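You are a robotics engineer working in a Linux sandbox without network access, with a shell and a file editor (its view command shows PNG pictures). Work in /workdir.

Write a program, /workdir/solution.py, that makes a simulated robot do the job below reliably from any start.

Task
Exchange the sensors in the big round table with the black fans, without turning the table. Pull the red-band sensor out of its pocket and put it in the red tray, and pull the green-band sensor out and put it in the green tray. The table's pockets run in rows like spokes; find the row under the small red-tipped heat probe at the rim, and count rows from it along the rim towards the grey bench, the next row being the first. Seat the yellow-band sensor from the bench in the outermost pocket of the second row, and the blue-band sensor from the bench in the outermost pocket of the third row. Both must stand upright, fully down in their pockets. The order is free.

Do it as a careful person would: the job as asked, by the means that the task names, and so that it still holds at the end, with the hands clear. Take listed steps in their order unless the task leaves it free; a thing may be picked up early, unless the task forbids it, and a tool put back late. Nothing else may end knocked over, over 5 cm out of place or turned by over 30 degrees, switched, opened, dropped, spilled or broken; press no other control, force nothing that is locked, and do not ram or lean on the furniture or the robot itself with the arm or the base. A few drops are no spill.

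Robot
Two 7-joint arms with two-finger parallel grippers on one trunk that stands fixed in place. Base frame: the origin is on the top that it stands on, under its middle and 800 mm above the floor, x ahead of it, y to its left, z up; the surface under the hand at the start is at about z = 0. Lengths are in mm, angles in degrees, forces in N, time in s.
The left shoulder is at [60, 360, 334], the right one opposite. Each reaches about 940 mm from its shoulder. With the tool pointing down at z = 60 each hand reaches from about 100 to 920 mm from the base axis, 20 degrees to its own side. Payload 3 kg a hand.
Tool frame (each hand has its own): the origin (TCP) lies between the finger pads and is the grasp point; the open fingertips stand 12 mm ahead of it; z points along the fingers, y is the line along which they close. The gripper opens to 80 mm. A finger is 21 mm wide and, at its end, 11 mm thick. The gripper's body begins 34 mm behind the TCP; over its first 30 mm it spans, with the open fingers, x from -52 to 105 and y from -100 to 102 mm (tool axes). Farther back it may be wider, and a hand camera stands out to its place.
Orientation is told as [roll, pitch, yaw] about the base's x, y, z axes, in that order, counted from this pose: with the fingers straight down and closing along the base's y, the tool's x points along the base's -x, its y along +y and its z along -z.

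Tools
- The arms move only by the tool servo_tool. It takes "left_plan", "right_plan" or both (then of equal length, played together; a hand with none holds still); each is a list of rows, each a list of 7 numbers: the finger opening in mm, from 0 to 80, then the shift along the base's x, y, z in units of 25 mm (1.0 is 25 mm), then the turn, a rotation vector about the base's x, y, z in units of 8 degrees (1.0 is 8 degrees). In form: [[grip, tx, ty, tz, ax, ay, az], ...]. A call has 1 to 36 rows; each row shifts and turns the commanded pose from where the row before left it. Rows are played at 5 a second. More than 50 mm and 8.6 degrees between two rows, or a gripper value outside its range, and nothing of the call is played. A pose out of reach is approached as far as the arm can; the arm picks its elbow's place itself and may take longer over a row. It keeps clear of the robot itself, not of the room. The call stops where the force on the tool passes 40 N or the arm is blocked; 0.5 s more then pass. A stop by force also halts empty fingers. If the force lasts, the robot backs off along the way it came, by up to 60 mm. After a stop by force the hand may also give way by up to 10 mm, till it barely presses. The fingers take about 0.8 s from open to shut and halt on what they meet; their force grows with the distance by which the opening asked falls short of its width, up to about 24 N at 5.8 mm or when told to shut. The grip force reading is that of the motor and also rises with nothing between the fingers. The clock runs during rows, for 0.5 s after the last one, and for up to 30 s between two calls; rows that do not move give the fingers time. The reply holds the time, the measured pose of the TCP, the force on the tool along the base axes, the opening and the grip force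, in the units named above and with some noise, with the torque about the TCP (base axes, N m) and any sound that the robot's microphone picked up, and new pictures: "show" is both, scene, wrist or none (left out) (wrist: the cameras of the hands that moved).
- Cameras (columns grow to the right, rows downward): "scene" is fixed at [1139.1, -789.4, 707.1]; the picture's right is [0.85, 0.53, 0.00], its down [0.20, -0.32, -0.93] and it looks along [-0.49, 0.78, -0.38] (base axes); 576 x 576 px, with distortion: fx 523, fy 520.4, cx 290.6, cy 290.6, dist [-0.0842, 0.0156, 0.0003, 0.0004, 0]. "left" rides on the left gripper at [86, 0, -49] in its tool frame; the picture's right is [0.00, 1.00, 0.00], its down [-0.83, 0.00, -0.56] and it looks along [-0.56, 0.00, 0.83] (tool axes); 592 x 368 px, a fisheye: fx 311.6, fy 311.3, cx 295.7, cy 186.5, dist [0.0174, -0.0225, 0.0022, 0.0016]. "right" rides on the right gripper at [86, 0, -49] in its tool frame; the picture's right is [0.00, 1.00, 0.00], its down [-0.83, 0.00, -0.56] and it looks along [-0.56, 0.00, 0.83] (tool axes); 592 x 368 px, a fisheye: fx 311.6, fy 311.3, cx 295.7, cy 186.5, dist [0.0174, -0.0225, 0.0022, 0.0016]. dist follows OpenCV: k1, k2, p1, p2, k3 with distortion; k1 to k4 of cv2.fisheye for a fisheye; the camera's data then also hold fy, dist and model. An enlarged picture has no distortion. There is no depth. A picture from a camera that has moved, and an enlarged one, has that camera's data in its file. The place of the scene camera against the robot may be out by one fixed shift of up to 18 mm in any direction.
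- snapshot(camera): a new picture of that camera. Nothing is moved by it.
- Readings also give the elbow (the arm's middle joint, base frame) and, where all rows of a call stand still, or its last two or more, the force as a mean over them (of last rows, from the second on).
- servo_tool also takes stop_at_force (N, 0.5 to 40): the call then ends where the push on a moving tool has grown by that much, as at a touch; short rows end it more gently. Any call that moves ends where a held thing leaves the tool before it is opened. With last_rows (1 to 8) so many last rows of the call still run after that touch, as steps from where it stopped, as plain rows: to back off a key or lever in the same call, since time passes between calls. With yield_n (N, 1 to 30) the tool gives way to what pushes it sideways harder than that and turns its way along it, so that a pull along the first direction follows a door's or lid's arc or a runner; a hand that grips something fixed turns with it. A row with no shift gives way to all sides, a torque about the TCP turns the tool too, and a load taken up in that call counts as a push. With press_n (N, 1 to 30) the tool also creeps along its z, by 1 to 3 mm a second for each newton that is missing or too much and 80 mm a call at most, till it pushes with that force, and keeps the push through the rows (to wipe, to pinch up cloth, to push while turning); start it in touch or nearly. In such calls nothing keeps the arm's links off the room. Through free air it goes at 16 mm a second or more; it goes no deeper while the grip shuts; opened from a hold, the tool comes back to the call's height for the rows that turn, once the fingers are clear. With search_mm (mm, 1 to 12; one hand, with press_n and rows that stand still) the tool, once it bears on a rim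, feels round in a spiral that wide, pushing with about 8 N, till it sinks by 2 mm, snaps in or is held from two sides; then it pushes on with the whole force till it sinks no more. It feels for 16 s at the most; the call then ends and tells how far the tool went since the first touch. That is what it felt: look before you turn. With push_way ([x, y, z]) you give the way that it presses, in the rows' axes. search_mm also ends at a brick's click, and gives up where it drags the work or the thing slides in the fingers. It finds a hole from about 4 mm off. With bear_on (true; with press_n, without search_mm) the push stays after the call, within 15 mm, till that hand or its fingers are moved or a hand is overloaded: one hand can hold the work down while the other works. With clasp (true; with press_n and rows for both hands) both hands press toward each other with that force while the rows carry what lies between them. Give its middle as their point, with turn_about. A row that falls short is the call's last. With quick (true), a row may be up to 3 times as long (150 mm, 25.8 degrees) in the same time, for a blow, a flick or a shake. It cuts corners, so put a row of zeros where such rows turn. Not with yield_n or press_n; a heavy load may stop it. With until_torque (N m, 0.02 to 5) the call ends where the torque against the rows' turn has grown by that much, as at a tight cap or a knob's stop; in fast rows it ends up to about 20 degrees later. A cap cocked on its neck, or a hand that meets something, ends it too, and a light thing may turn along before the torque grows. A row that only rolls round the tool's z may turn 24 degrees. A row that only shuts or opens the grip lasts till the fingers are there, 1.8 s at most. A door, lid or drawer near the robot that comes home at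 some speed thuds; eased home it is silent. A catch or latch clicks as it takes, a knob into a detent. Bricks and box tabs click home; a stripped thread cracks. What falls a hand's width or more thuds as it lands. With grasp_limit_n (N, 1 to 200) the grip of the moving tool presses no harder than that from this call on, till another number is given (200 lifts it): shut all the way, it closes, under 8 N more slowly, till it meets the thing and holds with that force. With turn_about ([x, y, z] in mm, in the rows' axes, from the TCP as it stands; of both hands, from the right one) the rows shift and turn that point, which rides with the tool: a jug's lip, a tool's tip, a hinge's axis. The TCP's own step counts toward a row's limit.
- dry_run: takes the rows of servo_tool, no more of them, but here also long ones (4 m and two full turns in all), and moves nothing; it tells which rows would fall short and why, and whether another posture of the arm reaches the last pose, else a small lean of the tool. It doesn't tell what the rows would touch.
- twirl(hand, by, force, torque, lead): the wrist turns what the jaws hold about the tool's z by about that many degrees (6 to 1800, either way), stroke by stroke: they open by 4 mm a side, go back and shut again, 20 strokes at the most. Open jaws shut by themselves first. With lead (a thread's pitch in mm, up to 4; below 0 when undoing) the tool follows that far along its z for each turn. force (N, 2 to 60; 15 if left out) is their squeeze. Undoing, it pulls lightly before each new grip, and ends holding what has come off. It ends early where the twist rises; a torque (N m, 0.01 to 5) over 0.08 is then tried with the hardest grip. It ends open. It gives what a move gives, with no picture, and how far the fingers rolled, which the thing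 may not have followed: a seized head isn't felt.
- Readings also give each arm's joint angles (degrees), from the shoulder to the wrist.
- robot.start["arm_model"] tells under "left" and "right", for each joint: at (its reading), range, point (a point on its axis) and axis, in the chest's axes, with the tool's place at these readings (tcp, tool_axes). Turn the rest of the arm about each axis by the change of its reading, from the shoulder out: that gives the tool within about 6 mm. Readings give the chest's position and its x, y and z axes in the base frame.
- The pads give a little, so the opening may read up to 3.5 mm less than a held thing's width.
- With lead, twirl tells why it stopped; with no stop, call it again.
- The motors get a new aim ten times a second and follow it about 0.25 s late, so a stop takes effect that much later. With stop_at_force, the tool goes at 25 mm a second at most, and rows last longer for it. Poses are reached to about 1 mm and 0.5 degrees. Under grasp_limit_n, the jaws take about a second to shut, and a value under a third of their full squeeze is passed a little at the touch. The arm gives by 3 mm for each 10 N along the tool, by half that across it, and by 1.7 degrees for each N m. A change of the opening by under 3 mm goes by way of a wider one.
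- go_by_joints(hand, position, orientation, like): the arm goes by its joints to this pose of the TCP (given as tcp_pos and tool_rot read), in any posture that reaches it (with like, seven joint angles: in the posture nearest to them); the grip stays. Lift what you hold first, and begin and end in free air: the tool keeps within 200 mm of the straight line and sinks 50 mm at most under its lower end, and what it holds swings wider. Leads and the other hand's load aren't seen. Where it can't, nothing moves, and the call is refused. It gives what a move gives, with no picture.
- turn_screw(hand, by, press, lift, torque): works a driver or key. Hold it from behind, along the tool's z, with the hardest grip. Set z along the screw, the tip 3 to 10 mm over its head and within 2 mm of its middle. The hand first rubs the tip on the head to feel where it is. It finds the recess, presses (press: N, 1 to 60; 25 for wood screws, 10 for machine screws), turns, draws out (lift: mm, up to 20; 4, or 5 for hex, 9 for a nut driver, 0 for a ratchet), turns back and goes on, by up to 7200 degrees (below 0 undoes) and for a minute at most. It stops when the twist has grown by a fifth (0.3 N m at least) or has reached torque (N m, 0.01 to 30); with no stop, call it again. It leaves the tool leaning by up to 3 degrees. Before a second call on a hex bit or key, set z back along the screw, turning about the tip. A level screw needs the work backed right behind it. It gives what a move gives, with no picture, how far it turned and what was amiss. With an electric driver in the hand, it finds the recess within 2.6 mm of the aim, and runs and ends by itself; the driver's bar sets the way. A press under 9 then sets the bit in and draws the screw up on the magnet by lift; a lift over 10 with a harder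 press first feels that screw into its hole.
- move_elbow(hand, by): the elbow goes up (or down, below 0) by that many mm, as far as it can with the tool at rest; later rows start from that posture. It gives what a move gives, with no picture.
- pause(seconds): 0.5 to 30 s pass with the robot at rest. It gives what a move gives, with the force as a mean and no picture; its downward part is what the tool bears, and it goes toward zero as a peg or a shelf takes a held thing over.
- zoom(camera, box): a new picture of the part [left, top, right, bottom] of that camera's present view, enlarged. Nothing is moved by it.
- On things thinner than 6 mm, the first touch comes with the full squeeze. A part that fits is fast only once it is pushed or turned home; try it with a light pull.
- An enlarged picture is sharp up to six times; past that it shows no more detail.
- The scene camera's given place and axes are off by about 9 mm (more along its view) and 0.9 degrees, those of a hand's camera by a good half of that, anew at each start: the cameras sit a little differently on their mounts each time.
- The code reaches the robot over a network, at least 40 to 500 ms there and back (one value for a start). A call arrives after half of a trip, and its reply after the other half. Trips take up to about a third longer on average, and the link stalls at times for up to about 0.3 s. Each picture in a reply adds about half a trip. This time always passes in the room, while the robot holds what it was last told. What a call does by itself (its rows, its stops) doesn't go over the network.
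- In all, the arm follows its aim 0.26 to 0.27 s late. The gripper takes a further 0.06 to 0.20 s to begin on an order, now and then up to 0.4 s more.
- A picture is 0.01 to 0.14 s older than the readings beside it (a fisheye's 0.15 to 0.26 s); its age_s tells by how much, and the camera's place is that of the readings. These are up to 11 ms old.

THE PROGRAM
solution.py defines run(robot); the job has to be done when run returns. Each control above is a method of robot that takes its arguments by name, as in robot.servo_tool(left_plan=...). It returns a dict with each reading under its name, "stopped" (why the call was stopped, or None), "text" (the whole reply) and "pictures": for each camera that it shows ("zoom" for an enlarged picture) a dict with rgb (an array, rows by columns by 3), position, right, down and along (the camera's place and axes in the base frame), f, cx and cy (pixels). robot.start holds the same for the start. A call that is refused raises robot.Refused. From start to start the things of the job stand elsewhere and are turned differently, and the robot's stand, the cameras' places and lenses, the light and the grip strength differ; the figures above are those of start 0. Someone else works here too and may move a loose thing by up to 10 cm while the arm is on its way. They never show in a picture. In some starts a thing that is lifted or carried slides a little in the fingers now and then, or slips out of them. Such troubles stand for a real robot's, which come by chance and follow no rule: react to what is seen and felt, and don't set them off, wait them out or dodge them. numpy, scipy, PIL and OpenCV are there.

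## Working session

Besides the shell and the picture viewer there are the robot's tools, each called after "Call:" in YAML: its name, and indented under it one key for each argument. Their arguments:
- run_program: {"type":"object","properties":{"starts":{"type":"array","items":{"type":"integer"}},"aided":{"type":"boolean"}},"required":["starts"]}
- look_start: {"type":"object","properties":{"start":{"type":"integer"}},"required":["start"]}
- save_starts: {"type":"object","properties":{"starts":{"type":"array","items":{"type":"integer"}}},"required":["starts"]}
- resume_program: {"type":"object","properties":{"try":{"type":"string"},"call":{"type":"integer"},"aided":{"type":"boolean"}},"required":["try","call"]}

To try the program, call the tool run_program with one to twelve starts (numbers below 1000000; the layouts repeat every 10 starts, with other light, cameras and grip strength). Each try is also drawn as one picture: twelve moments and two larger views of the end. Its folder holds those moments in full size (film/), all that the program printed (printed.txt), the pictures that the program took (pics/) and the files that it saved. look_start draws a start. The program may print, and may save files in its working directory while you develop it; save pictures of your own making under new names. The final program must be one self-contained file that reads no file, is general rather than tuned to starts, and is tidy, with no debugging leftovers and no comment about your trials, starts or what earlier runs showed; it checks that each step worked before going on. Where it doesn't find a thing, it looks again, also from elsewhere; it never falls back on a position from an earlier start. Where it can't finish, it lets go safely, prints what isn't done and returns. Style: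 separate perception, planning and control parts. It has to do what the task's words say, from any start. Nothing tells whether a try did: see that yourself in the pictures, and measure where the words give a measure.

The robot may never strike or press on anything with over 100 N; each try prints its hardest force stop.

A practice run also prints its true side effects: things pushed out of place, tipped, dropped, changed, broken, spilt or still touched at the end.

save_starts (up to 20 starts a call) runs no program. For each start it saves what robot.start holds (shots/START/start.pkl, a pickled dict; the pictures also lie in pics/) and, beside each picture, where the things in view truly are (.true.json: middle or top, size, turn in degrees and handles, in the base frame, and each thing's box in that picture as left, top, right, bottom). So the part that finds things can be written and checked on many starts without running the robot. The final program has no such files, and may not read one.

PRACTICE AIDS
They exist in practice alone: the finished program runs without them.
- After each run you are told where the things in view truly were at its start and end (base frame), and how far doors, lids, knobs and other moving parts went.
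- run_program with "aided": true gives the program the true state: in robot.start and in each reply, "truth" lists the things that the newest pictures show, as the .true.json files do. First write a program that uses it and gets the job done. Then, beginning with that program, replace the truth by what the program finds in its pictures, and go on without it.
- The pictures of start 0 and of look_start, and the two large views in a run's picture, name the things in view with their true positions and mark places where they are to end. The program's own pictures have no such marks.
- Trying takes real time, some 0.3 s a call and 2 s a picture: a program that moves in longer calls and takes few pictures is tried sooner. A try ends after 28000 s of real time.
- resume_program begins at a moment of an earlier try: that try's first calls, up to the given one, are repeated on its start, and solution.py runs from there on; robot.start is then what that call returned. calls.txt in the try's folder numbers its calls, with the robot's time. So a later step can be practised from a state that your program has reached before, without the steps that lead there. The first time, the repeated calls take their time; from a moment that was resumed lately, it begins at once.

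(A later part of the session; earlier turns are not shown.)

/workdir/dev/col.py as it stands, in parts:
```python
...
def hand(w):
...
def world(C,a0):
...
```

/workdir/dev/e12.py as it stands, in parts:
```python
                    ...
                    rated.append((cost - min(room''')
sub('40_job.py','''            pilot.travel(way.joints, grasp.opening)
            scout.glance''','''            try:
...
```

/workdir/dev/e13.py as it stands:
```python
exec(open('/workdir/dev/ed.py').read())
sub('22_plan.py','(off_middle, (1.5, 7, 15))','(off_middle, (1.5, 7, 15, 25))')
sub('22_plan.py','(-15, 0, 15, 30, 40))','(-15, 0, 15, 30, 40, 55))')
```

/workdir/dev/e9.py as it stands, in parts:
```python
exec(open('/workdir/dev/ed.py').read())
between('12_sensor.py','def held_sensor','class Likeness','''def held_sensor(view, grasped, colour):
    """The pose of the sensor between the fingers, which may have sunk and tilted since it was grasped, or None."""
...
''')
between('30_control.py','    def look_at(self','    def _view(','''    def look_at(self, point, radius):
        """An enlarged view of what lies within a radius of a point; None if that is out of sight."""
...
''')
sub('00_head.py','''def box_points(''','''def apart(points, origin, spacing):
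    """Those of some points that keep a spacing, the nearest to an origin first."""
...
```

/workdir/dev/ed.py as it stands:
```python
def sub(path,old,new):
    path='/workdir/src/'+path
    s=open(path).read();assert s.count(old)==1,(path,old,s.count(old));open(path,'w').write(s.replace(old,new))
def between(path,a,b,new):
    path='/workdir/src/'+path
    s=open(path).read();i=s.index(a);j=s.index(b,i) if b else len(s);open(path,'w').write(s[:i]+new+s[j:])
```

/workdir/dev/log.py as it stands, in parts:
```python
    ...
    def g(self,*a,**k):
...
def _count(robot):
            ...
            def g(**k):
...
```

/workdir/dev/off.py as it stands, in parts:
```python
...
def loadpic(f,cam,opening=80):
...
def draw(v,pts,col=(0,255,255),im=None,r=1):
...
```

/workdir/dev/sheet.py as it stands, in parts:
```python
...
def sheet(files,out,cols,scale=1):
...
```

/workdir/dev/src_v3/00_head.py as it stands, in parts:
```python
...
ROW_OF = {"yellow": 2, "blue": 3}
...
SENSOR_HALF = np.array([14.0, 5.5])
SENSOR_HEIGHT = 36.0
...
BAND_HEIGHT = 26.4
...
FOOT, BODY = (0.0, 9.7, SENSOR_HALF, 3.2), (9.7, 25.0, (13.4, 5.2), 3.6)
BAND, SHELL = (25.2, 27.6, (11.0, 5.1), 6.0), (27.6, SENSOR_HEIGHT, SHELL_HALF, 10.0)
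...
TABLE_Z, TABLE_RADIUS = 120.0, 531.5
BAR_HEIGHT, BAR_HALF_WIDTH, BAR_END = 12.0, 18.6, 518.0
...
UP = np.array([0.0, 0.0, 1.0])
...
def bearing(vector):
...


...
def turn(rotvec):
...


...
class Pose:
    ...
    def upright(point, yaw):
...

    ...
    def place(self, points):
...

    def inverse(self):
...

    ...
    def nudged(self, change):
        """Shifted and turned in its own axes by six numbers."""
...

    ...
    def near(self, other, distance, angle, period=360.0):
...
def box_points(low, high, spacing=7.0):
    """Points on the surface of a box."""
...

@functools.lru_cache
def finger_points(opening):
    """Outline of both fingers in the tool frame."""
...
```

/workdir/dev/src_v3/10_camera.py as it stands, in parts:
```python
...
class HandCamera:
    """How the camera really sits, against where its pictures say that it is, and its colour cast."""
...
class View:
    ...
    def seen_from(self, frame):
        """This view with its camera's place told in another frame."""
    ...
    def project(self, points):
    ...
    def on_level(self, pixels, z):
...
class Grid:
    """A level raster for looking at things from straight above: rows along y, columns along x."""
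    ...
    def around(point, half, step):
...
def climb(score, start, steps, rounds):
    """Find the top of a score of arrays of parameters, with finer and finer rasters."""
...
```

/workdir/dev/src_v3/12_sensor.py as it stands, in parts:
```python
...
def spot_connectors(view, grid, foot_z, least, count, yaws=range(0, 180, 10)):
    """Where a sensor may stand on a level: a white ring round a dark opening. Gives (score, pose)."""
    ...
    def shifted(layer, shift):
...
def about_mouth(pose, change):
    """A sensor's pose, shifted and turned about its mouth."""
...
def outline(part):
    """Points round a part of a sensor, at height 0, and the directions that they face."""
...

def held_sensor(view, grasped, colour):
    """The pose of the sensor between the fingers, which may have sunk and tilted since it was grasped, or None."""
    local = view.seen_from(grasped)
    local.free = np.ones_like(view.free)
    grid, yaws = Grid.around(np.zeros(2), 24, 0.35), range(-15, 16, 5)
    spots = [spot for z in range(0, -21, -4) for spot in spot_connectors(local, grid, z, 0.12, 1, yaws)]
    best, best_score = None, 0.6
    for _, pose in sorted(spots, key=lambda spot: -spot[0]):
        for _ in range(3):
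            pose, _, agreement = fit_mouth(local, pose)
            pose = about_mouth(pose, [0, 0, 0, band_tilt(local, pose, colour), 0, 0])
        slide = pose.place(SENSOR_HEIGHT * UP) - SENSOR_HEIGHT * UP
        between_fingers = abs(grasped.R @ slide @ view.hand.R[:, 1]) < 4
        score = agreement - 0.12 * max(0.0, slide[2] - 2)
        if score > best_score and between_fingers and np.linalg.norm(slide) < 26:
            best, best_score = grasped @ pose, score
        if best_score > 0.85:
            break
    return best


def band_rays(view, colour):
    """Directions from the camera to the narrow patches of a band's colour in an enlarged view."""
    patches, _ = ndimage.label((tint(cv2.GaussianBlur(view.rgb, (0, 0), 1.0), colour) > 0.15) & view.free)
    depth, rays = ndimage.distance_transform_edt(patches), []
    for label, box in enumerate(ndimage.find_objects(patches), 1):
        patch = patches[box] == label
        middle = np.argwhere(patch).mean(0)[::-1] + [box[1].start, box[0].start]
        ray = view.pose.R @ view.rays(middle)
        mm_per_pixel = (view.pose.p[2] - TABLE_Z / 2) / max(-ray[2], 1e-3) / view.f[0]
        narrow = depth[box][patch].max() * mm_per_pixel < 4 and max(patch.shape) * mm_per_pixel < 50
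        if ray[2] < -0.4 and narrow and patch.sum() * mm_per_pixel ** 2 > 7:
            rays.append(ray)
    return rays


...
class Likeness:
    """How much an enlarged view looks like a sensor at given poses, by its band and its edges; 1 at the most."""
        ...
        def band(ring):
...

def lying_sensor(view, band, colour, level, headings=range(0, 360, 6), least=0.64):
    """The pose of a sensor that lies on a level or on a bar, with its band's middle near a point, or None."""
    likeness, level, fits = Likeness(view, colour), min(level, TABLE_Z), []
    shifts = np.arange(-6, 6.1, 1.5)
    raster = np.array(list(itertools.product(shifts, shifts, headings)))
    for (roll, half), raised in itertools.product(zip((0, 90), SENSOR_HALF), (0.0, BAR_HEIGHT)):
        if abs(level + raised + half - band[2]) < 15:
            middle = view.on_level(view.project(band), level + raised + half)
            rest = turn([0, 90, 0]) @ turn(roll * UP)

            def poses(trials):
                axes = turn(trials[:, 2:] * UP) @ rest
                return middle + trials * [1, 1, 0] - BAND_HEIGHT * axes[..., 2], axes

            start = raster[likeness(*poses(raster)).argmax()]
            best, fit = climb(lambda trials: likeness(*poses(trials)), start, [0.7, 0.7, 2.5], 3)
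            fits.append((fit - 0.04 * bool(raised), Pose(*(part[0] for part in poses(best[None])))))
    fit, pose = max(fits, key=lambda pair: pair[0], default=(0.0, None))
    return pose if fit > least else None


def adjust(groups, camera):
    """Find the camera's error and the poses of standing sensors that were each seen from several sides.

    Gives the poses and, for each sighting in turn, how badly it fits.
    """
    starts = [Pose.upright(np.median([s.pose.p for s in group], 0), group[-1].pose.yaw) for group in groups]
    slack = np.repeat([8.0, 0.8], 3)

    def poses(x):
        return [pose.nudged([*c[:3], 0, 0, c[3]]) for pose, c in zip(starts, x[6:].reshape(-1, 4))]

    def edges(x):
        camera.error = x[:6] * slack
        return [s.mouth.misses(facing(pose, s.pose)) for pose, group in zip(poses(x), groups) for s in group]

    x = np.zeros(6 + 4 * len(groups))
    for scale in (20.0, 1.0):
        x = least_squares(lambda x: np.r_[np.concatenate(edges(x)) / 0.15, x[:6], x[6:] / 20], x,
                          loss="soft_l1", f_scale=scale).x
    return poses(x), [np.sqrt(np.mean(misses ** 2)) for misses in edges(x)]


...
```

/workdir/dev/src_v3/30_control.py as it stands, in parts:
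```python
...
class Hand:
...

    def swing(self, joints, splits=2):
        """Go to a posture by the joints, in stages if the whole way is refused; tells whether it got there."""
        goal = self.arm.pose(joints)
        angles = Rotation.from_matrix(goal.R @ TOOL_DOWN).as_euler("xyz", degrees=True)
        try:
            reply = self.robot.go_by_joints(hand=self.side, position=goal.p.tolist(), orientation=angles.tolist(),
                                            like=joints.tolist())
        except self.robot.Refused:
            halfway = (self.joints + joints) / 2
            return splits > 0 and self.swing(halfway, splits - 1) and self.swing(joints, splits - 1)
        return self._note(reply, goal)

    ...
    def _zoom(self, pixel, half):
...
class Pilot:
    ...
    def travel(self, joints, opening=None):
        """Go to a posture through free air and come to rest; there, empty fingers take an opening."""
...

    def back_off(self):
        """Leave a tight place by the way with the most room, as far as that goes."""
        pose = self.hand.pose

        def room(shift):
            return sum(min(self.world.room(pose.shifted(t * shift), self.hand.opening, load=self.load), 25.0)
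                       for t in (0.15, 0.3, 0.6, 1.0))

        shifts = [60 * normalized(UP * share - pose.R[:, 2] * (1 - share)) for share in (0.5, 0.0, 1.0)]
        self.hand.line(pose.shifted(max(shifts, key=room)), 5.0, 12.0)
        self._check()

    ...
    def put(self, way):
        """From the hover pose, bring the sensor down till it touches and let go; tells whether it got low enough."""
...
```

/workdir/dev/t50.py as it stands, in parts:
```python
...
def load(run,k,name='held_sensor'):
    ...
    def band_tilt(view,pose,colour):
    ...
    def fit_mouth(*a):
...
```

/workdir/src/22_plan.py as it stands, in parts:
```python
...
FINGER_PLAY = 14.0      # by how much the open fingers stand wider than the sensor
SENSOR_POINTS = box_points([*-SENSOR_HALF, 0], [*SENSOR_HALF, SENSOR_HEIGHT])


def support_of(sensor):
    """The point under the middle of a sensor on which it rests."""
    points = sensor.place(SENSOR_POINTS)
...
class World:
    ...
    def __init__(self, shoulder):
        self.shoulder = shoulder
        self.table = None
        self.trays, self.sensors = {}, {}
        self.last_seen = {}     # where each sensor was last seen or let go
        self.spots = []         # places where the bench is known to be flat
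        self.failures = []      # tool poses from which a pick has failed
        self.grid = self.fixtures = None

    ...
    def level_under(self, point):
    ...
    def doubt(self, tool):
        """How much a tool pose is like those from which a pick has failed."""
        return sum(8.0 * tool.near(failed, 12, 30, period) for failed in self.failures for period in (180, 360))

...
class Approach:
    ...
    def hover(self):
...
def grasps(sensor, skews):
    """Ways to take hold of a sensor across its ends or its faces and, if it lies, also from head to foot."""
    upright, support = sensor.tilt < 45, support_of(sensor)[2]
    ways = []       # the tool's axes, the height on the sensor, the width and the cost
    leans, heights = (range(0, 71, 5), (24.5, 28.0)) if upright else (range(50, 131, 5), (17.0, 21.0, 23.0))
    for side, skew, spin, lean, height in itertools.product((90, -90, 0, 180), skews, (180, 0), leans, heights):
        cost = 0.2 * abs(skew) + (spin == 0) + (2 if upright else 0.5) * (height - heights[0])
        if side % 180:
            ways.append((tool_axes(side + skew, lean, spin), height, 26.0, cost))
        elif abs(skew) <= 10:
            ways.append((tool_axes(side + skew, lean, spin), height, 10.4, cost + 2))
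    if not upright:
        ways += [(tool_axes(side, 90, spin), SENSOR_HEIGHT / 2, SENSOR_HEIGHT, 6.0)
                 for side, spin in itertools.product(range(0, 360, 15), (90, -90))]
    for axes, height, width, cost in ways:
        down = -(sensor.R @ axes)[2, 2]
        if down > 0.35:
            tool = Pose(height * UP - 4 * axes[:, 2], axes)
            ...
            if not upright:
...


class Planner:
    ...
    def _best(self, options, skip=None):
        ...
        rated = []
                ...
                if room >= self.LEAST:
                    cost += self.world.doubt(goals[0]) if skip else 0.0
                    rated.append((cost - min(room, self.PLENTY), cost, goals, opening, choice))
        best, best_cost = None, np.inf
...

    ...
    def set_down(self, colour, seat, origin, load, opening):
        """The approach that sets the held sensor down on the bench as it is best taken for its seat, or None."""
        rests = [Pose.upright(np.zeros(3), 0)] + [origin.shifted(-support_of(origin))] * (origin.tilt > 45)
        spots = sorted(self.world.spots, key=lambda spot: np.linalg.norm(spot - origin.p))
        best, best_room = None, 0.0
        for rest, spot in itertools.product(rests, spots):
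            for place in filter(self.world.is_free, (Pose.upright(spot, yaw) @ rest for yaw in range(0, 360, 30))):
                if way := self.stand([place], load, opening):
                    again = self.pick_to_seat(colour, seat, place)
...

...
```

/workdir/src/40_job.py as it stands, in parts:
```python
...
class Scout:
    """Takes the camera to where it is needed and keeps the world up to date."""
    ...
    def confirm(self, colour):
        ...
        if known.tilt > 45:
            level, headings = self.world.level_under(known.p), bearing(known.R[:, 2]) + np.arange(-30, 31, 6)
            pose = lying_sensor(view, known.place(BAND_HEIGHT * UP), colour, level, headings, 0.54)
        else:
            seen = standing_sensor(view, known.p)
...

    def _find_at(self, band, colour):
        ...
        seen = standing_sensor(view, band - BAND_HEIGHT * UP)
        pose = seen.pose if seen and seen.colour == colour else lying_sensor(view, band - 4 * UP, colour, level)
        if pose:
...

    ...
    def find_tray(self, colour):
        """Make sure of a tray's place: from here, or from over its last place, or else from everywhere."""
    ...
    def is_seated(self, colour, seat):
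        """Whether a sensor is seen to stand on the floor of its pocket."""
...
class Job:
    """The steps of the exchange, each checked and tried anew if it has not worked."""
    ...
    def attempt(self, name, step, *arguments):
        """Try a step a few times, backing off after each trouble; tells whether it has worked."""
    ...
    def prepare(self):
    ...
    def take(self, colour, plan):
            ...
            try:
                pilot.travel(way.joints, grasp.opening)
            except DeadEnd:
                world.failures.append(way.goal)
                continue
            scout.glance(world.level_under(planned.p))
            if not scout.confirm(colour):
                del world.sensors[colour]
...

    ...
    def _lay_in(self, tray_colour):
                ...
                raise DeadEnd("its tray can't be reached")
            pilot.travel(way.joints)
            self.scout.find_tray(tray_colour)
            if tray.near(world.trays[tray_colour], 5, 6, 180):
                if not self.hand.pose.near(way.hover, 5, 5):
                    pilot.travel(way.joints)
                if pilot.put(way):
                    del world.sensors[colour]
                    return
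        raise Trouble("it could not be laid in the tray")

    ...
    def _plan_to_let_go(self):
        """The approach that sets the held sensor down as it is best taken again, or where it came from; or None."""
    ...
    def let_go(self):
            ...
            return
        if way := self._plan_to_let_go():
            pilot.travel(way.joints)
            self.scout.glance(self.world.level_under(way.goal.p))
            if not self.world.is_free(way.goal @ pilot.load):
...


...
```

```bash
cd /workdir; cat > dev/e14.py <<'EOF'
exec(open('/workdir/dev/ed.py').read())
between('12_sensor.py','def held_sensor(','def band_rays(','''def mouths_near(view, pose):
    """Guesses for a sensor that may have sunk and tilted from a pose, the likeliest first."""
    grid, yaws = Grid.around(np.zeros(2), 24, 0.35), range(-15, 16, 5)
    for tilt in (0, -20, 20):
        frame = about_mouth(pose, [0, 0, 0, tilt, 0, 0])
        local = view.seen_from(frame)
        spots = [spot for z in range(0, -21, -4) for spot in spot_connectors(local, grid, z, 0.12, 1, yaws)]
        yield from (frame @ spot for _, spot in sorted(spots, key=lambda spot: -spot[0]))


def held_sensor(view, grasped, colour):
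    """The pose of the sensor between the fingers, which may have slid since it was grasped, or None."""
    view.free[:] = True
    best, best_score = None, 0.56
    for pose in mouths_near(view, grasped):
        for _ in range(3):
            pose, _, agreement = fit_mouth(view, pose)
            pose = about_mouth(pose, [0, 0, 0, band_tilt(view, pose, colour), 0, 0])
        change = grasped.inverse() @ pose
        slide = change.place(SENSOR_HEIGHT * UP) - SENSOR_HEIGHT * UP
        between_fingers = abs(grasped.R @ slide @ view.hand.R[:, 1]) < 4 and np.linalg.norm(slide) < 26
        score = agreement - 0.12 * max(0.0, slide[2] - 2) - 0.003 * np.linalg.norm(slide) - 0.004 * change.tilt
        if between_fingers and score > best_score:
            best, best_score = pose, score
        if best_score > 0.77:
            break
    return best


''')
between('12_sensor.py','def lying_sensor(','def adjust(','''def fallen_sensor(view, band, colour, level, known=None):
    """The pose of a sensor that has fallen over on a level or on a bar, with its band's middle near a point, or None.

    It may lie flat or on edge, or stand on its head; a known pose narrows the search to turns near that one.
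    """
    likeness, level, fits = Likeness(view, colour), min(level, TABLE_Z), []
    rests = [known.R] if known else [turn([90, 0, 0]), turn([0, 90, 0]), turn([180, 0, 0])]
    shifts, headings = np.arange(-6, 6.1, 1.5), range(-30, 31, 6) if known else range(0, 360, 6)
    raster = np.array(list(itertools.product(shifts, shifts, headings)))
    for rest, raised in itertools.product(rests, (0.0, BAR_HEIGHT)):
        height = level + raised - ((SENSOR_POINTS - BAND_HEIGHT * UP) @ rest[2]).min()
        if abs(height - band[2]) < 15:
            middle = view.on_level(view.project(band), height)

            def poses(trials):
                axes = turn(trials[:, 2:] * UP) @ rest
                return middle + trials * [1, 1, 0] - BAND_HEIGHT * axes[..., 2], axes

            start = raster[likeness(*poses(raster)).argmax()]
            best, fit = climb(lambda trials: likeness(*poses(trials)), start, [0.7, 0.7, 2.5], 3)
            fits.append((fit - 0.04 * bool(raised), Pose(*(part[0] for part in poses(best[None])))))
    fit, pose = max(fits, key=lambda pair: pair[0], default=(0.0, None))
    return pose if fit > (0.54 if known else 0.64) else None


''')
sub('22_plan.py','''SENSOR_POINTS = box_points([*-SENSOR_HALF, 0], [*SENSOR_HALF, SENSOR_HEIGHT])
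''','')
sub('00_head.py','''@functools.lru_cache
''','''SENSOR_POINTS = box_points([*-SENSOR_HALF, 0], [*SENSOR_HALF, SENSOR_HEIGHT])


@functools.lru_cache
''')
sub('40_job.py','''            level, headings = self.world.level_under(known.p), bearing(known.R[:, 2]) + np.arange(-30, 31, 6)
            pose = lying_sensor(view, known.place(BAND_HEIGHT * UP), colour, level, headings, 0.54)
''','''            pose = fallen_sensor(view, known.place(BAND_HEIGHT * UP), colour, self.world.level_under(known.p), known)
''')
sub('40_job.py','else lying_sensor(','else fallen_sensor(')
EOF
python3 dev/e14.py; sed -i 's/lying_sensor/fallen_sensor/' dev/log.py
cat > dev/t51.py <<'EOF'
exec(open('/workdir/dev/t50.py').read().split("if __name__")[0])
import os
out=[]
for f in sorted(glob.glob('/workdir/runs/0[12][0-9]_start*/held_sensor_*.pkl')):
    run=f.split('/')[-2];k=int(f.split('_')[-1][:-4])
    if not os.path.exists(f'/workdir/runs/{run}/pics/000_left.png'):continue
    v,a=load(run,k);g=Pose(*a[0]);t=time.time();r=held_sensor(v,g,a[1])
    c=r and g.inverse()@r
    print(run[4:],k,*( (np.round(c.place(36*UP)-36*UP).astype(int),round(c.tilt)) if r else ['None']),round(time.time()-t,1),flush=True)
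EOF
export OMP_NUM_THREADS=1; (python3 dev/t51.py > /tmp/a.txt & SRC=/workdir/dev/src_v3 python3 dev/t51.py > /tmp/b.txt; wait); paste /tmp/b.txt /tmp/a.txt | sed 's/start//g' | awk -F'\t' '{split($2,a," "); $2=""; for(i=3;i<=length(a);i++) $2=$2" "a[i]; print $1" |"$2}' | paste - - 
```

```text
61 351 [ 0  1 -1] 1 0.5 | [ 0 1 -1] 1 0.4	61 392 [0 1 1] 1 0.4 | [0 1 1] 1 0.4
61 431 [ 1  0 -2] 1 0.9 | [ 1 0 -2] 1 0.3	61 436 [ 0 -1 -2] 0 0.3 | [ 0 -1 -2] 0 0.4
61 439 [ 0  0 -2] 1 0.3 | [ 0 0 -2] 1 0.5	61 443 [ 1 -1 -3] 0 0.4 | [ 1 -1 -3] 0 0.3
70 233 [ 0  1 -1] 0 0.3 | [ 0 1 -1] 0 0.4	70 258 [ 0  0 -1] 1 0.3 | [ 0 0 -1] 1 0.5
70 263 None 0.2 | None 0.5	70 266 [1 2 1] 0 0.8 | [0 2 1] 10 2.4
70 289 [-1  0 -1] 1 0.3 | [-1 0 -1] 1 0.4	72 214 None 1.2 | None 2.9
72 240 [-1  0 -2] 1 0.9 | [-1 0 -2] 1 0.5	72 245 None 0.4 | None 0.8
72 248 [ 1  1 -6] 0 0.4 | [ 1 1 -6] 0 0.3	72 273 [-1  0 -2] 0 1.0 | [-1 0 -2] 0 0.4
73 358 [ 0  0 -1] 1 0.9 | [ 0 0 -1] 1 3.0	73 383 [1 1 2] 0 0.4 | [1 1 2] 0 0.7
73 459 [0 0 0] 3 0.4 | [0 0 0] 3 0.4	73 464 [-1 -1 -1] 3 0.3 | [-1 -1 -1] 3 0.4
73 467 [-1 -1 -1] 3 0.5 | [-1 -1 -1] 3 0.3	73 472 [-1 -1  0] 2 0.4 | [-1 -1 0] 2 0.3
73 670 [-1  2  1] 0 0.4 | [-1 2 1] 0 0.4	73 676 [1 3 1] 0 0.4 | [1 3 1] 0 0.3
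73 679 [1 3 1] 0 0.4 | [1 3 1] 0 0.3	71 301 [-1  0  0] 0 0.4 | [-1 0 0] 0 0.3
71 344 [0 0 0] 0 0.4 | [0 0 0] 0 0.3	71 350 [ 1 -2 -3] 37 0.8 | [0 3 2] 4 3.1
71 351 [ 1 -2 -3] 37 0.9 | [0 3 2] 4 2.9	71 357 [ 1  1 -1] 1 0.3 | [ 1 1 -1] 1 0.4
71 358 [ 1  1 -1] 1 0.4 | [ 1 1 -1] 1 0.4	71 363 [0 2 1] 2 0.4 | [0 2 1] 2 0.4
71 366 [ 1  0 -1] 2 0.4 | [ 1 0 -1] 2 0.5	71 371 [ 1  0 -1] 3 0.5 | [ 1 0 -1] 3 0.5
71 392 [ 1  0 -2] 1 0.4 | [ 1 0 -2] 1 0.4	71 432 [ 1  0 -1] 1 0.4 | [ 1 0 -1] 1 0.4
71 437 [1 1 0] 2 0.5 | [1 1 0] 2 0.4	71 440 [ 2  0 -1] 4 1.0 | [ 2 0 -1] 4 1.4
71 445 [1 1 0] 2 0.4 | [1 1 0] 2 0.4	74 225 [-1  0  1] 1 0.4 | [-1 0 1] 1 0.4
74 264 None 0.5 | None 2.0	74 298 [-1  1  1] 1 0.4 | [-1 1 1] 1 0.3
74 304 [-1 -1 -2] 5 1.1 | [-2 -7 2] 36 2.2	74 307 [-1  1  0] 1 0.4 | [-1 1 0] 1 0.5
74 311 [-1  1  0] 1 0.5 | [-1 1 0] 1 0.5	74 332 [0 0 0] 0 0.5 | [0 0 0] 0 0.5
74 371 [ 0 -2 -2] 3 0.9 | [ 0 -2 -2] 3 0.4	74 377 [-1 -3 -6] 4 0.4 | [-1 -3 -6] 4 0.4
74 380 [-1 -3 -6] 3 0.4 | [-1 -3 -6] 3 0.4	74 385 [-1 -2 -4] 9 0.4 | [-1 -2 -4] 9 0.4
74 391 [-1 -2 -5] 6 0.3 | [-1 -2 -5] 6 0.5	74 397 [-1 -2 -4] 5 0.4 | [-1 -2 -4] 5 0.4
75 307 [-1 -1 -1] 0 0.4 | [-1 -1 -1] 0 0.3	75 347 [  3 -18  -6] 43 1.1 | [-1 1 2] 16 2.9
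75 397 [-1  0  0] 4 0.6 | [-1 0 -1] 5 2.4	75 402 [ 0  2 -1] 2 0.4 | [ 0 2 -1] 2 0.3
75 405 [0 2 0] 2 0.4 | [0 2 0] 2 0.3	75 410 [ 0  1 -1] 2 0.3 | [ 0 1 -1] 2 0.3
75 416 [0 1 0] 1 0.4 | [0 1 0] 1 0.4	75 436 [-1  0  0] 1 0.4 | [-1 0 0] 1 0.4
75 459 [ 0 -1 -1] 1 1.1 | [0 0 0] 4 2.3	75 464 [ 0 -3 -1] 0 0.6 | [ 0 -3 -1] 0 0.3
76 343 [ -3   8 -13] 10 1.2 | [-1 0 0] 3 2.7	76 384 [-1  0  0] 0 0.6 | [-1 0 0] 0 0.4
76 390 [-2  0  0] 1 0.4 | [-2 0 0] 1 0.4	76 393 [-1  0  0] 1 0.4 | [-1 0 0] 1 0.4
76 398 [-1  0  0] 0 0.3 | [-1 0 0] 0 0.4	76 420 [-1  0  0] 1 0.5 | [-1 0 0] 1 0.5
76 445 [  1  -8 -11] 36 1.0 | [-1 0 1] 1 0.4	76 474 [  1  -8 -11] 36 1.0 | [-1 0 0] 1 0.4
76 503 [-1  0 -1] 1 0.9 | [-1 0 -1] 1 0.3	76 508 None 0.4 | None 1.0
```

```bash
cd /workdir; python3 - <<'EOF'
exec(open('dev/ed.py').read())
sub('12_sensor.py','''        score = agreement - 0.12 * max(0.0, slide[2] - 2) - 0.003 * np.linalg.norm(slide) - 0.004 * change.tilt
''','''        score = agreement - 0.12 * max(0.0, slide[2] - 2) - 0.003 * np.linalg.norm(slide) - (change.tilt / 60) ** 2
''')
EOF
cat > dev/t52.py <<'EOF'
exec(open('/workdir/dev/t50.py').read().split("if __name__")[0])
ims=[]
for x in sys.argv[1:]:
    run,k=x.split(':');v,a=load(run,int(k));g=Pose(*a[0]);r=held_sensor(v,g,a[1]);c=r and g.inverse()@r
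    print(x,r and (c.place(36*UP)-36*UP,c.tilt))
    p=r or g;im=None
    for part,z in((SHELL,36),(BAND,26.4),(FOOT,0)): im=draw(v,p.place(outline(part)[0]+z*UP),(0,255,255) if r else (0,0,255),im,2)
    ims.append(im)
sheet(ims,'/workdir/dev/a.png',4,0.6)
EOF
OMP_NUM_THREADS=1 python3 dev/t52.py 020_start74:304 019_start70:266 020_start71:350 020_start76:343 020_start75:347 020_start74:264 019_start72:214 020_start76:508
```

```text
020_start74:304 (array([-1.12, -0.58, -2.2 ]), 4.658248017389609)
019_start70:266 (array([0.38, 1.94, 1.03]), 9.54970757036442)
020_start71:350 (array([0.45, 2.77, 1.65]), 3.514957319384296)
020_start76:343 (array([-1.59, -0.26, -0.58]), 4.193781089486494)
020_start75:347 (array([-0.72,  1.12,  2.44]), 15.98729960772866)
020_start74:264 None
019_start72:214 (array([-0.32,  2.63,  5.22]), 9.444160359387695)
020_start76:508 None
```

View /workdir/dev/a.png

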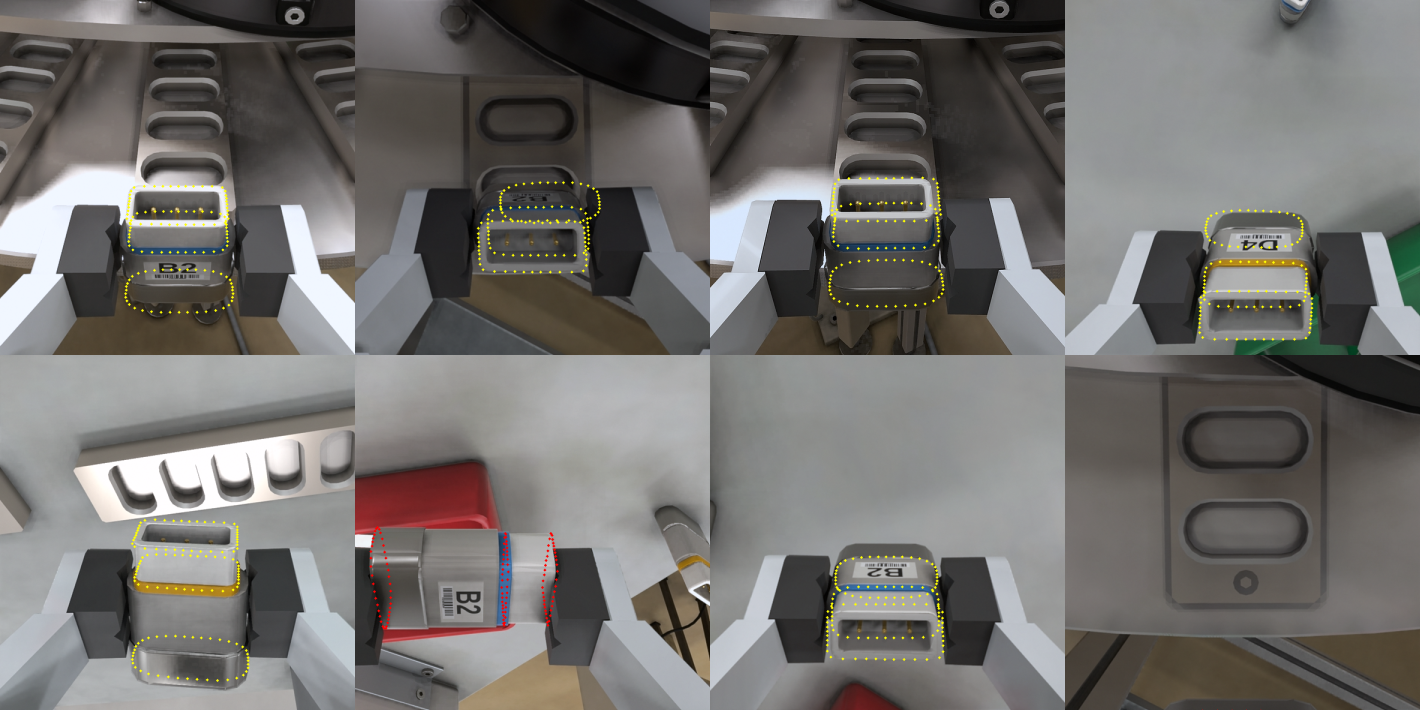

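```bash
cd /workdir; python3 - <<'EOF'
exec(open('dev/ed.py').read())
between('12_sensor.py','def mouths_near(','def band_rays(','''def mouths_near(view, pose):
    """Guesses for a sensor that may have sunk from a pose, the likeliest first."""
    local, grid = view.seen_from(pose), Grid.around(np.zeros(2), 24, 0.35)
    spots = [spot for z in range(0, -21, -4) for spot in spot_connectors(local, grid, z, 0.12, 1, (-6, 0, 6))]
    return [pose @ spot for _, spot in sorted(spots, key=lambda spot: -spot[0])]


def held_sensor(view, grasped, colour):
    """The pose of the sensor between the fingers, which may have slid and tilted since it was grasped, or None."""
    view.free[:] = True
    for tilt in (0, -20, 20):
        fits = []
        for pose in mouths_near(view, about_mouth(grasped, [0, 0, 0, tilt, 0, 0])):
            for _ in range(3):
                pose, _, agreement = fit_mouth(view, pose)
                pose = about_mouth(pose, [0, 0, 0, band_tilt(view, pose, colour), 0, 0])
            change = grasped.inverse() @ pose
            slide = change.place(SENSOR_HEIGHT * UP) - SENSOR_HEIGHT * UP
            unlikely = 0.12 * max(0.0, slide[2] - 2) + 0.003 * np.linalg.norm(slide) + (change.tilt / 60) ** 2
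            if abs(grasped.R @ slide @ view.hand.R[:, 1]) < 4 and np.linalg.norm(slide) < 26:
                fits.append((agreement - unlikely, pose))
        fit, pose = max(fits, key=lambda pair: pair[0], default=(0.0, None))
        if fit > 0.58:
            return pose
    return None


''')
EOF
export OMP_NUM_THREADS=1; python3 dev/t51.py > /tmp/a.txt;  paste /tmp/b.txt /tmp/a.txt | sed 's/start//g' | awk -F'\t' '{split($2,a," "); $2=""; for(i=3;i<=length(a);i++) $2=$2" "a[i]; print $1" |"$2}' | paste - - - | sed 's/  */ /g'
```

```text
61 351 [ 0 1 -1] 1 0.5 | [ 0 1 -1] 1 0.5	61 392 [0 1 1] 1 0.4 | [0 1 1] 1 0.5	61 431 [ 1 0 -2] 1 0.9 | [ 1 0 -2] 1 0.7
61 436 [ 0 -1 -2] 0 0.3 | [ 0 -1 -2] 0 0.6	61 439 [ 0 0 -2] 1 0.3 | [ 0 0 -2] 1 0.9	61 443 [ 1 -1 -3] 0 0.4 | [ 1 -1 -3] 0 0.8
70 233 [ 0 1 -1] 0 0.3 | [ 0 1 -1] 0 0.5	70 258 [ 0 0 -1] 1 0.3 | [ 0 0 -1] 1 0.7	70 263 None 0.2 | None 0.4
70 266 [1 2 1] 0 0.8 | [1 2 1] 0 0.6	70 289 [-1 0 -1] 1 0.3 | [-1 0 -1] 1 0.8	72 214 None 1.2 | None 2.6
72 240 [-1 0 -2] 1 0.9 | [-1 0 -2] 1 0.5	72 245 None 0.4 | None 0.4	72 248 [ 1 1 -6] 0 0.4 | [ 1 1 -6] 0 0.6
72 273 [-1 0 -2] 0 1.0 | [-1 0 -2] 0 0.5	73 358 [ 0 0 -1] 1 0.9 | [ 0 0 -1] 1 0.8	73 383 [1 1 2] 0 0.4 | [1 1 2] 0 1.3
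73 459 [0 0 0] 3 0.4 | [0 0 0] 3 2.0	73 464 [-1 -1 -1] 3 0.3 | [-1 -1 -1] 3 0.5	73 467 [-1 -1 -1] 3 0.5 | [-1 -1 -1] 3 0.7
73 472 [-1 -1 0] 2 0.4 | [-1 -1 0] 2 0.7	73 670 [-1 2 1] 0 0.4 | [-1 2 1] 0 0.5	73 676 [1 3 1] 0 0.4 | [1 3 1] 0 3.7
73 679 [1 3 1] 0 0.4 | [1 3 1] 0 0.5	71 301 [-1 0 0] 0 0.4 | [-1 0 0] 0 0.8	71 344 [0 0 0] 0 0.4 | [0 0 0] 0 0.9
71 350 [ 1 -2 -3] 37 0.8 | [0 3 2] 4 1.5	71 351 [ 1 -2 -3] 37 0.9 | [0 3 2] 4 2.3	71 357 [ 1 1 -1] 1 0.3 | [ 1 1 -1] 1 1.9
71 358 [ 1 1 -1] 1 0.4 | [ 1 1 -1] 1 1.3	71 363 [0 2 1] 2 0.4 | [0 2 1] 2 0.7	71 366 [ 1 0 -1] 2 0.4 | [ 1 0 -1] 2 0.6
71 371 [ 1 0 -1] 3 0.5 | [ 1 0 -1] 3 1.0	71 392 [ 1 0 -2] 1 0.4 | [ 1 0 -2] 1 1.0	71 432 [ 1 0 -1] 1 0.4 | [ 0 -1 -4] 4 1.2
71 437 [1 1 0] 2 0.5 | [1 1 0] 2 1.2	71 440 [ 2 0 -1] 4 1.0 | [ 2 0 -1] 4 0.7	71 445 [1 1 0] 2 0.4 | [1 1 0] 2 1.1
74 225 [-1 0 1] 1 0.4 | [-1 0 1] 1 0.9	74 264 None 0.5 | None 2.6	74 298 [-1 1 1] 1 0.4 | [-1 1 1] 1 1.0
74 304 [-1 -1 -2] 5 1.1 | [-1 -1 -2] 5 1.0	74 307 [-1 1 0] 1 0.4 | [-1 1 0] 1 0.7	74 311 [-1 1 0] 1 0.5 | [-1 1 0] 1 1.1
74 332 [0 0 0] 0 0.5 | [0 0 0] 0 1.1	74 371 [ 0 -2 -2] 3 0.9 | [ 0 -2 -2] 3 2.6	74 377 [-1 -3 -6] 4 0.4 | [-1 -3 -6] 4 0.8
74 380 [-1 -3 -6] 3 0.4 | [-1 -3 -6] 3 0.9	74 385 [-1 -2 -4] 9 0.4 | [-1 -2 -4] 9 0.6	74 391 [-1 -2 -5] 6 0.3 | [-1 -2 -5] 6 0.9
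74 397 [-1 -2 -4] 5 0.4 | [-1 -2 -4] 5 0.9	75 307 [-1 -1 -1] 0 0.4 | [-1 -1 -1] 0 0.5	75 347 [ 3 -18 -6] 43 1.1 | [-1 1 2] 16 2.8
75 397 [-1 0 0] 4 0.6 | [-1 0 0] 4 0.4	75 402 [ 0 2 -1] 2 0.4 | [ 0 2 -1] 2 0.5	75 405 [0 2 0] 2 0.4 | [0 2 0] 2 0.8
75 410 [ 0 1 -1] 2 0.3 | [ 0 1 -1] 2 0.8	75 416 [0 1 0] 1 0.4 | [0 1 0] 1 0.6	75 436 [-1 0 0] 1 0.4 | [-1 0 0] 1 0.9
75 459 [ 0 -1 -1] 1 1.1 | [ 0 -1 -1] 1 0.6	75 464 [ 0 -3 -1] 0 0.6 | [ 0 -3 -1] 0 0.4	76 343 [ -3 8 -13] 10 1.2 | [-1 0 0] 0 0.6
76 384 [-1 0 0] 0 0.6 | [-1 0 0] 0 0.7	76 390 [-2 0 0] 1 0.4 | [-2 0 0] 1 0.6	76 393 [-1 0 0] 1 0.4 | [-1 0 0] 1 1.1
76 398 [-1 0 0] 0 0.3 | [-1 0 0] 0 0.7	76 420 [-1 0 0] 1 0.5 | [-1 0 0] 1 0.8	76 445 [ 1 -8 -11] 36 1.0 | [-1 0 1] 1 0.6
76 474 [ 1 -8 -11] 36 1.0 | [-1 0 0] 1 0.5	76 503 [-1 0 -1] 1 0.9 | [-1 0 -1] 1 0.6	76 508 None 0.4 | None 0.3
```

```bash
cd /workdir; cat > dev/t53.py <<'EOF'
exec(open('/workdir/dev/off.py').read())
import os
def cases(run):
    cam=HandCamera(cv2.imread(f'/workdir/runs/{run}/pics/000_left.png')[:,:,::-1])
    Z=[(f,json.load(open(f))) for f in sorted(glob.glob(f'/workdir/runs/{run}/pics/*_zoom.json'))]
    for f in sorted(glob.glob(f'/workdir/runs/{run}/lying_sensor_*.pkl')+glob.glob(f'/workdir/runs/{run}/fallen_sensor_*.pkl'),key=lambda f:int(f.split('_')[-1][:-4])):
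        d,a=pickle.load(open(f,'rb'));cam.error=d['err'];V=[]
        for g,j in Z:
            if np.abs(np.array(j['position'])-d['told'][0]).max()<1e-3+.06:
                v=loadpic(g[:-5]+'.png',cam);v.hand=Pose(*d['hand']);V.append((np.linalg.norm(v.project(a[0]+4*UP)-v.size/2),v))
        if V: yield d['k'],min(V,key=lambda x:x[0])[1],a
if __name__=='__main__':
  F=globals().get('fallen_sensor') or lying_sensor
  for run in sys.argv[1:]:
    for k,v,a in cases(run):
        r=F(v,*a);print(run[9:],k,a[1][0],a[0].round().astype(int),r and (r.p.round().astype(int).tolist(),round(r.tilt),round(r.yaw)),flush=True)
EOF
export OMP_NUM_THREADS=1; R="020_start71 020_start74 020_start75 020_start76"; (python3 dev/t53.py $R > /tmp/a.txt & SRC=/workdir/dev/src_v3 python3 dev/t53.py $R > /tmp/b.txt; wait); wc -l /tmp/a.txt; paste /tmp/b.txt /tmp/a.txt | grep -v "None.*None" | sed 's/  */ /g'
```

```text
106 /tmp/a.txt
71 121 r [504 386 6] ([518, 408, 5], 90, -33)	71 121 r [504 386 6] ([518, 408, 5], 90, -33)
71 128 r [504 386 6] ([518, 408, 5], 90, -31)	71 128 r [504 386 6] ([518, 408, 5], 90, -31)
71 131 r [504 386 6] ([517, 409, 5], 90, -29)	71 131 r [504 386 6] ([517, 409, 5], 90, -29)
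71 182 r [493 307 3] ([510, 323, 5], 90, -46)	71 182 r [493 307 3] ([510, 323, 5], 90, -46)
71 189 r [491 305 6] ([510, 323, 5], 90, -44)	71 189 r [491 305 6] ([510, 323, 5], 90, -44)
71 192 r [491 304 6] ([510, 323, 5], 90, -49)	71 192 r [491 304 6] ([510, 323, 5], 90, -49)
71 260 g [558 198 6] ([538, 214, 6], 90, 53)	71 260 g [558 198 6] ([538, 214, 6], 90, 53)
71 267 g [559 199 6] ([537, 213, 5], 90, 57)	71 267 g [559 199 6] ([537, 213, 5], 90, 57)
71 270 g [559 199 6] ([537, 215, 5], 90, 53)	71 270 g [559 199 6] ([537, 215, 5], 90, 53)
71 328 b [471 261 13] ([491, 248, 5], 90, -115)	71 328 b [471 261 13] ([491, 248, 5], 90, -115)
71 335 b [467 259 5] ([490, 246, 5], 90, -119)	71 335 b [467 259 5] ([490, 246, 5], 90, -119)
71 338 b [467 259 6] ([491, 248, 5], 90, -115)	71 338 b [467 259 6] ([491, 248, 5], 90, -115)
71 418 y [569 243 7] ([550, 224, 5], 90, 133)	71 418 y [569 243 7] ([550, 224, 5], 90, 133)
71 423 y [569 242 6] ([549, 225, 5], 90, 131)	71 423 y [569 242 6] ([549, 225, 5], 90, 131)
71 426 y [569 242 6] ([548, 225, 5], 90, 129)	71 426 y [569 242 6] ([548, 225, 5], 90, 130)
74 111 r [458 434 5] ([476, 413, 5], 90, -139)	74 111 r [458 434 5] ([476, 413, 5], 90, -139)
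74 118 r [459 433 6] ([477, 412, 5], 90, -139)	74 118 r [459 433 6] ([477, 412, 5], 90, -139)
74 121 r [459 432 6] ([477, 413, 5], 90, -138)	74 121 r [459 432 6] ([477, 413, 5], 90, -138)
74 185 g [605 263 4] ([583, 280, 5], 90, 51)	74 185 g [605 263 4] ([583, 280, 5], 90, 51)
74 192 g [604 263 6] ([583, 279, 5], 90, 55)	74 192 g [604 263 6] ([583, 279, 5], 90, 55)
74 195 g [604 264 6] ([583, 280, 5], 90, 50)	74 195 g [604 264 6] ([583, 280, 5], 90, 50)
74 251 b [513 216 6] ([491, 201, 5], 90, 126)	74 251 b [513 216 6] ([491, 201, 5], 90, 126)
74 255 b [513 216 6] ([492, 200, 5], 90, 127)	74 255 b [513 216 6] ([492, 200, 5], 90, 127)
74 258 b [513 215 6] ([492, 200, 5], 90, 126)	74 258 b [513 215 6] ([492, 200, 5], 90, 126)
74 280 b [423 296 5] ([397, 293, 5], 90, 97)	74 280 b [423 296 5] ([397, 293, 5], 90, 97)
74 283 b [423 296 6] ([396, 294, 5], 90, 95)	74 283 b [423 296 6] ([396, 294, 5], 90, 95)
74 289 b [423 296 6] ([397, 294, 6], 90, 94)	74 289 b [423 296 6] ([397, 294, 6], 90, 94)
74 292 b [423 296 6] ([396, 293, 5], 90, 95)	74 292 b [423 296 6] ([396, 293, 5], 90, 95)
74 357 y [445 250 11] ([466, 260, 5], 90, -63)	74 357 y [445 250 11] ([466, 260, 5], 90, -63)
74 362 y [443 248 5] ([468, 259, 5], 90, -67)	74 362 y [443 248 5] ([468, 259, 5], 90, -67)
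74 365 y [444 249 6] ([467, 260, 5], 90, -61)	74 365 y [444 249 6] ([467, 260, 5], 90, -61)
75 334 y [287 73 10] ([258, 72, 5], 90, 85)	75 334 y [287 73 10] ([258, 72, 5], 90, 85)
75 338 y [284 70 6] ([260, 77, 5], 90, 79)	75 338 y [284 70 6] ([260, 77, 5], 90, 79)
75 341 y [286 72 5] ([257, 78, 5], 90, 79)	75 341 y [286 72 5] ([257, 78, 5], 90, 79)
75 383 y [437 368 2] ([463, 374, 5], 90, -77)	75 383 y [437 368 2] ([463, 374, 5], 90, -77)
75 388 y [437 369 6] ([463, 373, 5], 90, -81)	75 388 y [437 369 6] ([463, 373, 5], 90, -81)
75 391 y [437 368 6] ([463, 374, 5], 90, -77)	75 391 y [437 368 6] ([463, 374, 5], 90, -77)
75 531 r [352 210 3] None	75 531 r [352 210 3] ([356, 212, 36], 180, -60)
75 561 r [357 208 -1] None	75 561 r [357 208 -1] ([355, 211, 36], 180, -60)
75 745 r [352 210 3] None	75 745 r [352 210 3] ([356, 212, 36], 180, -61)
75 779 r [357 208 -1] None	75 779 r [357 208 -1] ([355, 211, 36], 180, -60)
76 372 y [543 234 4] ([518, 236, 5], 90, 87)	76 372 y [543 234 4] ([518, 236, 5], 90, 87)
76 377 y [544 234 6] ([517, 234, 5], 90, 89)	76 377 y [544 234 6] ([517, 234, 5], 90, 89)
```

```bash
cd /workdir; cat > dev/e15.py <<'EOF'
exec(open('/workdir/dev/ed.py').read())
sub('22_plan.py','(range(50, 131, 5), (17.0','(range(50, 181, 5), (17.0')
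sub('22_plan.py','''        rests = [Pose.upright(np.zeros(3), 0)] + [origin.shifted(-support_of(origin))] * (origin.tilt > 45)
''','''        rests = [Pose.upright(np.zeros(3), 0)]
        if origin.tilt > 45:
            # One that stood on its head is let go aslant, to fall flat.
            fallen = [origin.nudged([0, 0, 0, slant, 0, 0]) for slant in ((45, -45) if origin.tilt > 135 else (0,))]
            rests += [pose.shifted(-support_of(pose)) for pose in fallen]
''')
sub('22_plan.py','''                    cost += self.world.doubt(goals[0]) if skip else 0.0
''','''                    cost += self.world.doubt(goals[0])
''')
sub('22_plan.py','from which a pick has failed."""','that have not worked."""')
sub('22_plan.py','# tool poses from which a pick has failed','# tool poses that have not worked')
sub('30_control.py','''    def back_off(self):
''','''    def hover(self, way, opening=None):
        """Travel to where an approach begins; tells whether that could be done."""
        try:
            self.travel(way.joints, opening)
        except DeadEnd:
            self.world.failures.append(way.goal)
            return False
        return True

    def back_off(self):
''')
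sub('40_job.py','''            try:
                pilot.travel(way.joints, grasp.opening)
            except DeadEnd:
                world.failures.append(way.goal)
                continue
''','''            if not pilot.hover(way, grasp.opening):
                continue
''')
sub('40_job.py','''            pilot.travel(way.joints)
            self.scout.find_tray(tray_colour)
            if tray.near(world.trays[tray_colour], 5, 6, 180):
                if not self.hand.pose.near(way.hover, 5, 5):
                    pilot.travel(way.joints)
                if pilot.put(way):
                    del world.sensors[colour]
                    return
''','''            if not pilot.hover(way):
                continue
            self.scout.find_tray(tray_colour)
            if tray.near(world.trays[tray_colour], 5, 6, 180):
                if (self.hand.pose.near(way.hover, 5, 5) or pilot.hover(way)) and pilot.put(way):
                    del world.sensors[colour]
                    return
''')
sub('40_job.py','''            pilot.travel(way.joints)
            seat = scout.pocket''','''            if not pilot.hover(way):
                continue
            seat = scout.pocket''')
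sub('40_job.py','''        if way := self._plan_to_let_go():
            pilot.travel(way.joints)
''','''        way = self._plan_to_let_go()
        if way and pilot.hover(way):
''')
sub('30_control.py','def swing(self, joints, splits=2)','def swing(self, joints, splits=3)')
EOF
python3 dev/e15.py
cat > dev/asseat.py <<'EOF'

# ---- practice only: treat red as a sensor to be seated
def run(robot):
    _count(robot);job=Job(robot);Scout.SHIFTS=Scout.SHIFTS[:1]
    job.prepare();job.seats['red']=job.seats['yellow'];ROW_OF['red']=2
    job.world.last_seen['red']=np.array([300.,200,0]);job._in_place=lambda c:job.scout.is_seated(c,job.seats[c])
    print(job.attempt('red',job.seat,'red'))
EOF
sh dev/mk.sh dev/asseat.py; sed -n '74,80p' runs/020_start75/calls.txt
```

```text
1958 solution.py
74 146.9 s go_by_joints
75 148.4 s servo_tool
76 150.3 s servo_tool
77 152.2 s servo_tool
78 155.5 s servo_tool
79 155.6 s snapshot
80 159.5 s go_by_joints
```

Call:
resume_program:
  try: "020_start75"
  call: 79

```text
start 75: the program crashed; ended at 152 s after 0 calls; force stops 0; side effects: none; picture: runs/021_start75/film.png
truly, at the start (base frame, mm): red-band sensor middle [961.0, 204.0, 142.0], turned -41.0 degrees; red sorting tray middle [481.0, 125.0, 15.0], turned 82.0 degrees; green-band sensor middle [819.0, 421.0, 142.0], turned -70.0 degrees; green sorting tray middle [379.0, -21.0, 15.0], turned 151.0 degrees; yellow-band sensor middle [418.0, 370.0, 18.0], turned -160.0 degrees; fifth outer pocket top [901.0, 267.0, 124.0], turned -142.0 degrees; blue-band sensor middle [443.0, 232.0, 18.0], turned 26.0 degrees; fourth outer pocket top [853.0, 340.0, 124.0], turned -152.0 degrees; main switch middle [518.0, -130.0, 65.0], turned to 90.0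 degrees (shut 0.0, open 90.0); work carrier middle [560.0, 691.0, 93.0], turned -155.0 degrees; fan switch middle [518.0, -195.0, 65.0], turned to 0.0 degrees (shut 0.0, open 120.0); belt switch middle [518.0, -263.0, 65.0], turned to 0.0 degrees (shut -50.0, open 50.0); pocket bar middle [315.0, 270.0, 6.0], turned -90.0 degrees; bench scale middle [335.0, -185.0, 9.0], turned -90.0 degrees; fan impeller middle [913.0, 518.0, 209.0], turned to -0.0 degrees (shut 0.0, open 360.0); round fan middle [913.0, 518.0, 203.0], turned -170.0 degrees
truly, at the end (base frame, mm): red-band sensor middle [361.0, 198.0, 6.0], turned -36.0 degrees; red sorting tray middle [481.0, 125.0, 15.0], turned 82.0 degrees; green-band sensor middle [819.0, 421.0, 142.0], turned -70.0 degrees; green sorting tray middle [379.0, -21.0, 15.0], turned 151.0 degrees; yellow-band sensor middle [418.0, 370.0, 18.0], turned -160.0 degrees; fifth outer pocket top [901.0, 267.0, 124.0], turned -142.0 degrees; blue-band sensor middle [443.0, 232.0, 18.0], turned 26.0 degrees; fourth outer pocket top [853.0, 340.0, 124.0], turned -152.0 degrees; pocket bar middle [315.0, 270.0, 6.0], turned -90.0 degrees; pocket bar middle [245.0, 270.0, 6.0], turned -90.0 degrees; pocket bar middle [245.0, 30.0, 6.0], turned -90.0 degrees; tester contact arm middle [442.0, -492.0, 99.0], turned to 150.0 degrees (shut 0.0, open 150.0); home button middle [518.0, -433.0, 57.0], slid to -0.0 (shut 0.0, open 4.0); index button middle [518.0, -387.0, 57.0], slid to -0.0 (shut 0.0, open 4.0); table direction switch middle [518.0, -330.0, 65.0], turned to 0.0 degrees (shut 0.0, open 90.0); work carrier middle [279.0, -420.0, 37.0], turned -90.0 degrees
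truly, parts that move: main switch turns from 0 (shut) to 90 (open) degrees: 90 at the start, 90 to 90 on the way, 90 at the end; fan switch turns from 0 (shut) to 120 (open) degrees: 0 at the start, 0 to 0 on the way, 0 at the end; belt switch turns from -50 (shut) to 50 (open) degrees: 0 at the start, 0 to 0 on the way, 0 at the end; fan impeller turns from 0 (shut) to 360 (open) degrees: -0 at the start, -0 to -0 on the way, -0 at the end; tester contact arm turns from 0 (shut) to 150 (open) degrees: 150 at the start, 150 to 150 on the way, 150 at the end; home button slides from 0 (shut) to 4 (open) mm: -0 at the start, -0 to -0 on the way, -0 at the end; index button slides from 0 (shut) to 4 (open) mm: -0 at the start, -0 to -0 on the way, -0 at the end; table direction switch turns from 0 (shut) to 90 (open) degrees: 0 at the start, 0 to 0 on the way, 0 at the end
Traceback (most recent call last):
  File "solution.py", line 1955, in run
    _count(robot);job=Job(robot);Scout.SHIFTS=Scout.SHIFTS[:1]
                      ~~~^^^^^^^
  File "solution.py", line 1679, in __init__
    self.hand, self.idle_hand = Hand(robot, "left"), Hand(robot, "right")
                                                     ~~~~^^^^^^^^^^^^^^^^
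  File "solution.py", line 1286, in __init__
    self.camera = HandCamera(robot.start["pictures"][side]["rgb"])
                             ~~~~~~~~~~~~~~~~~~~~~~~^^^^^^
KeyError: 'right'
```

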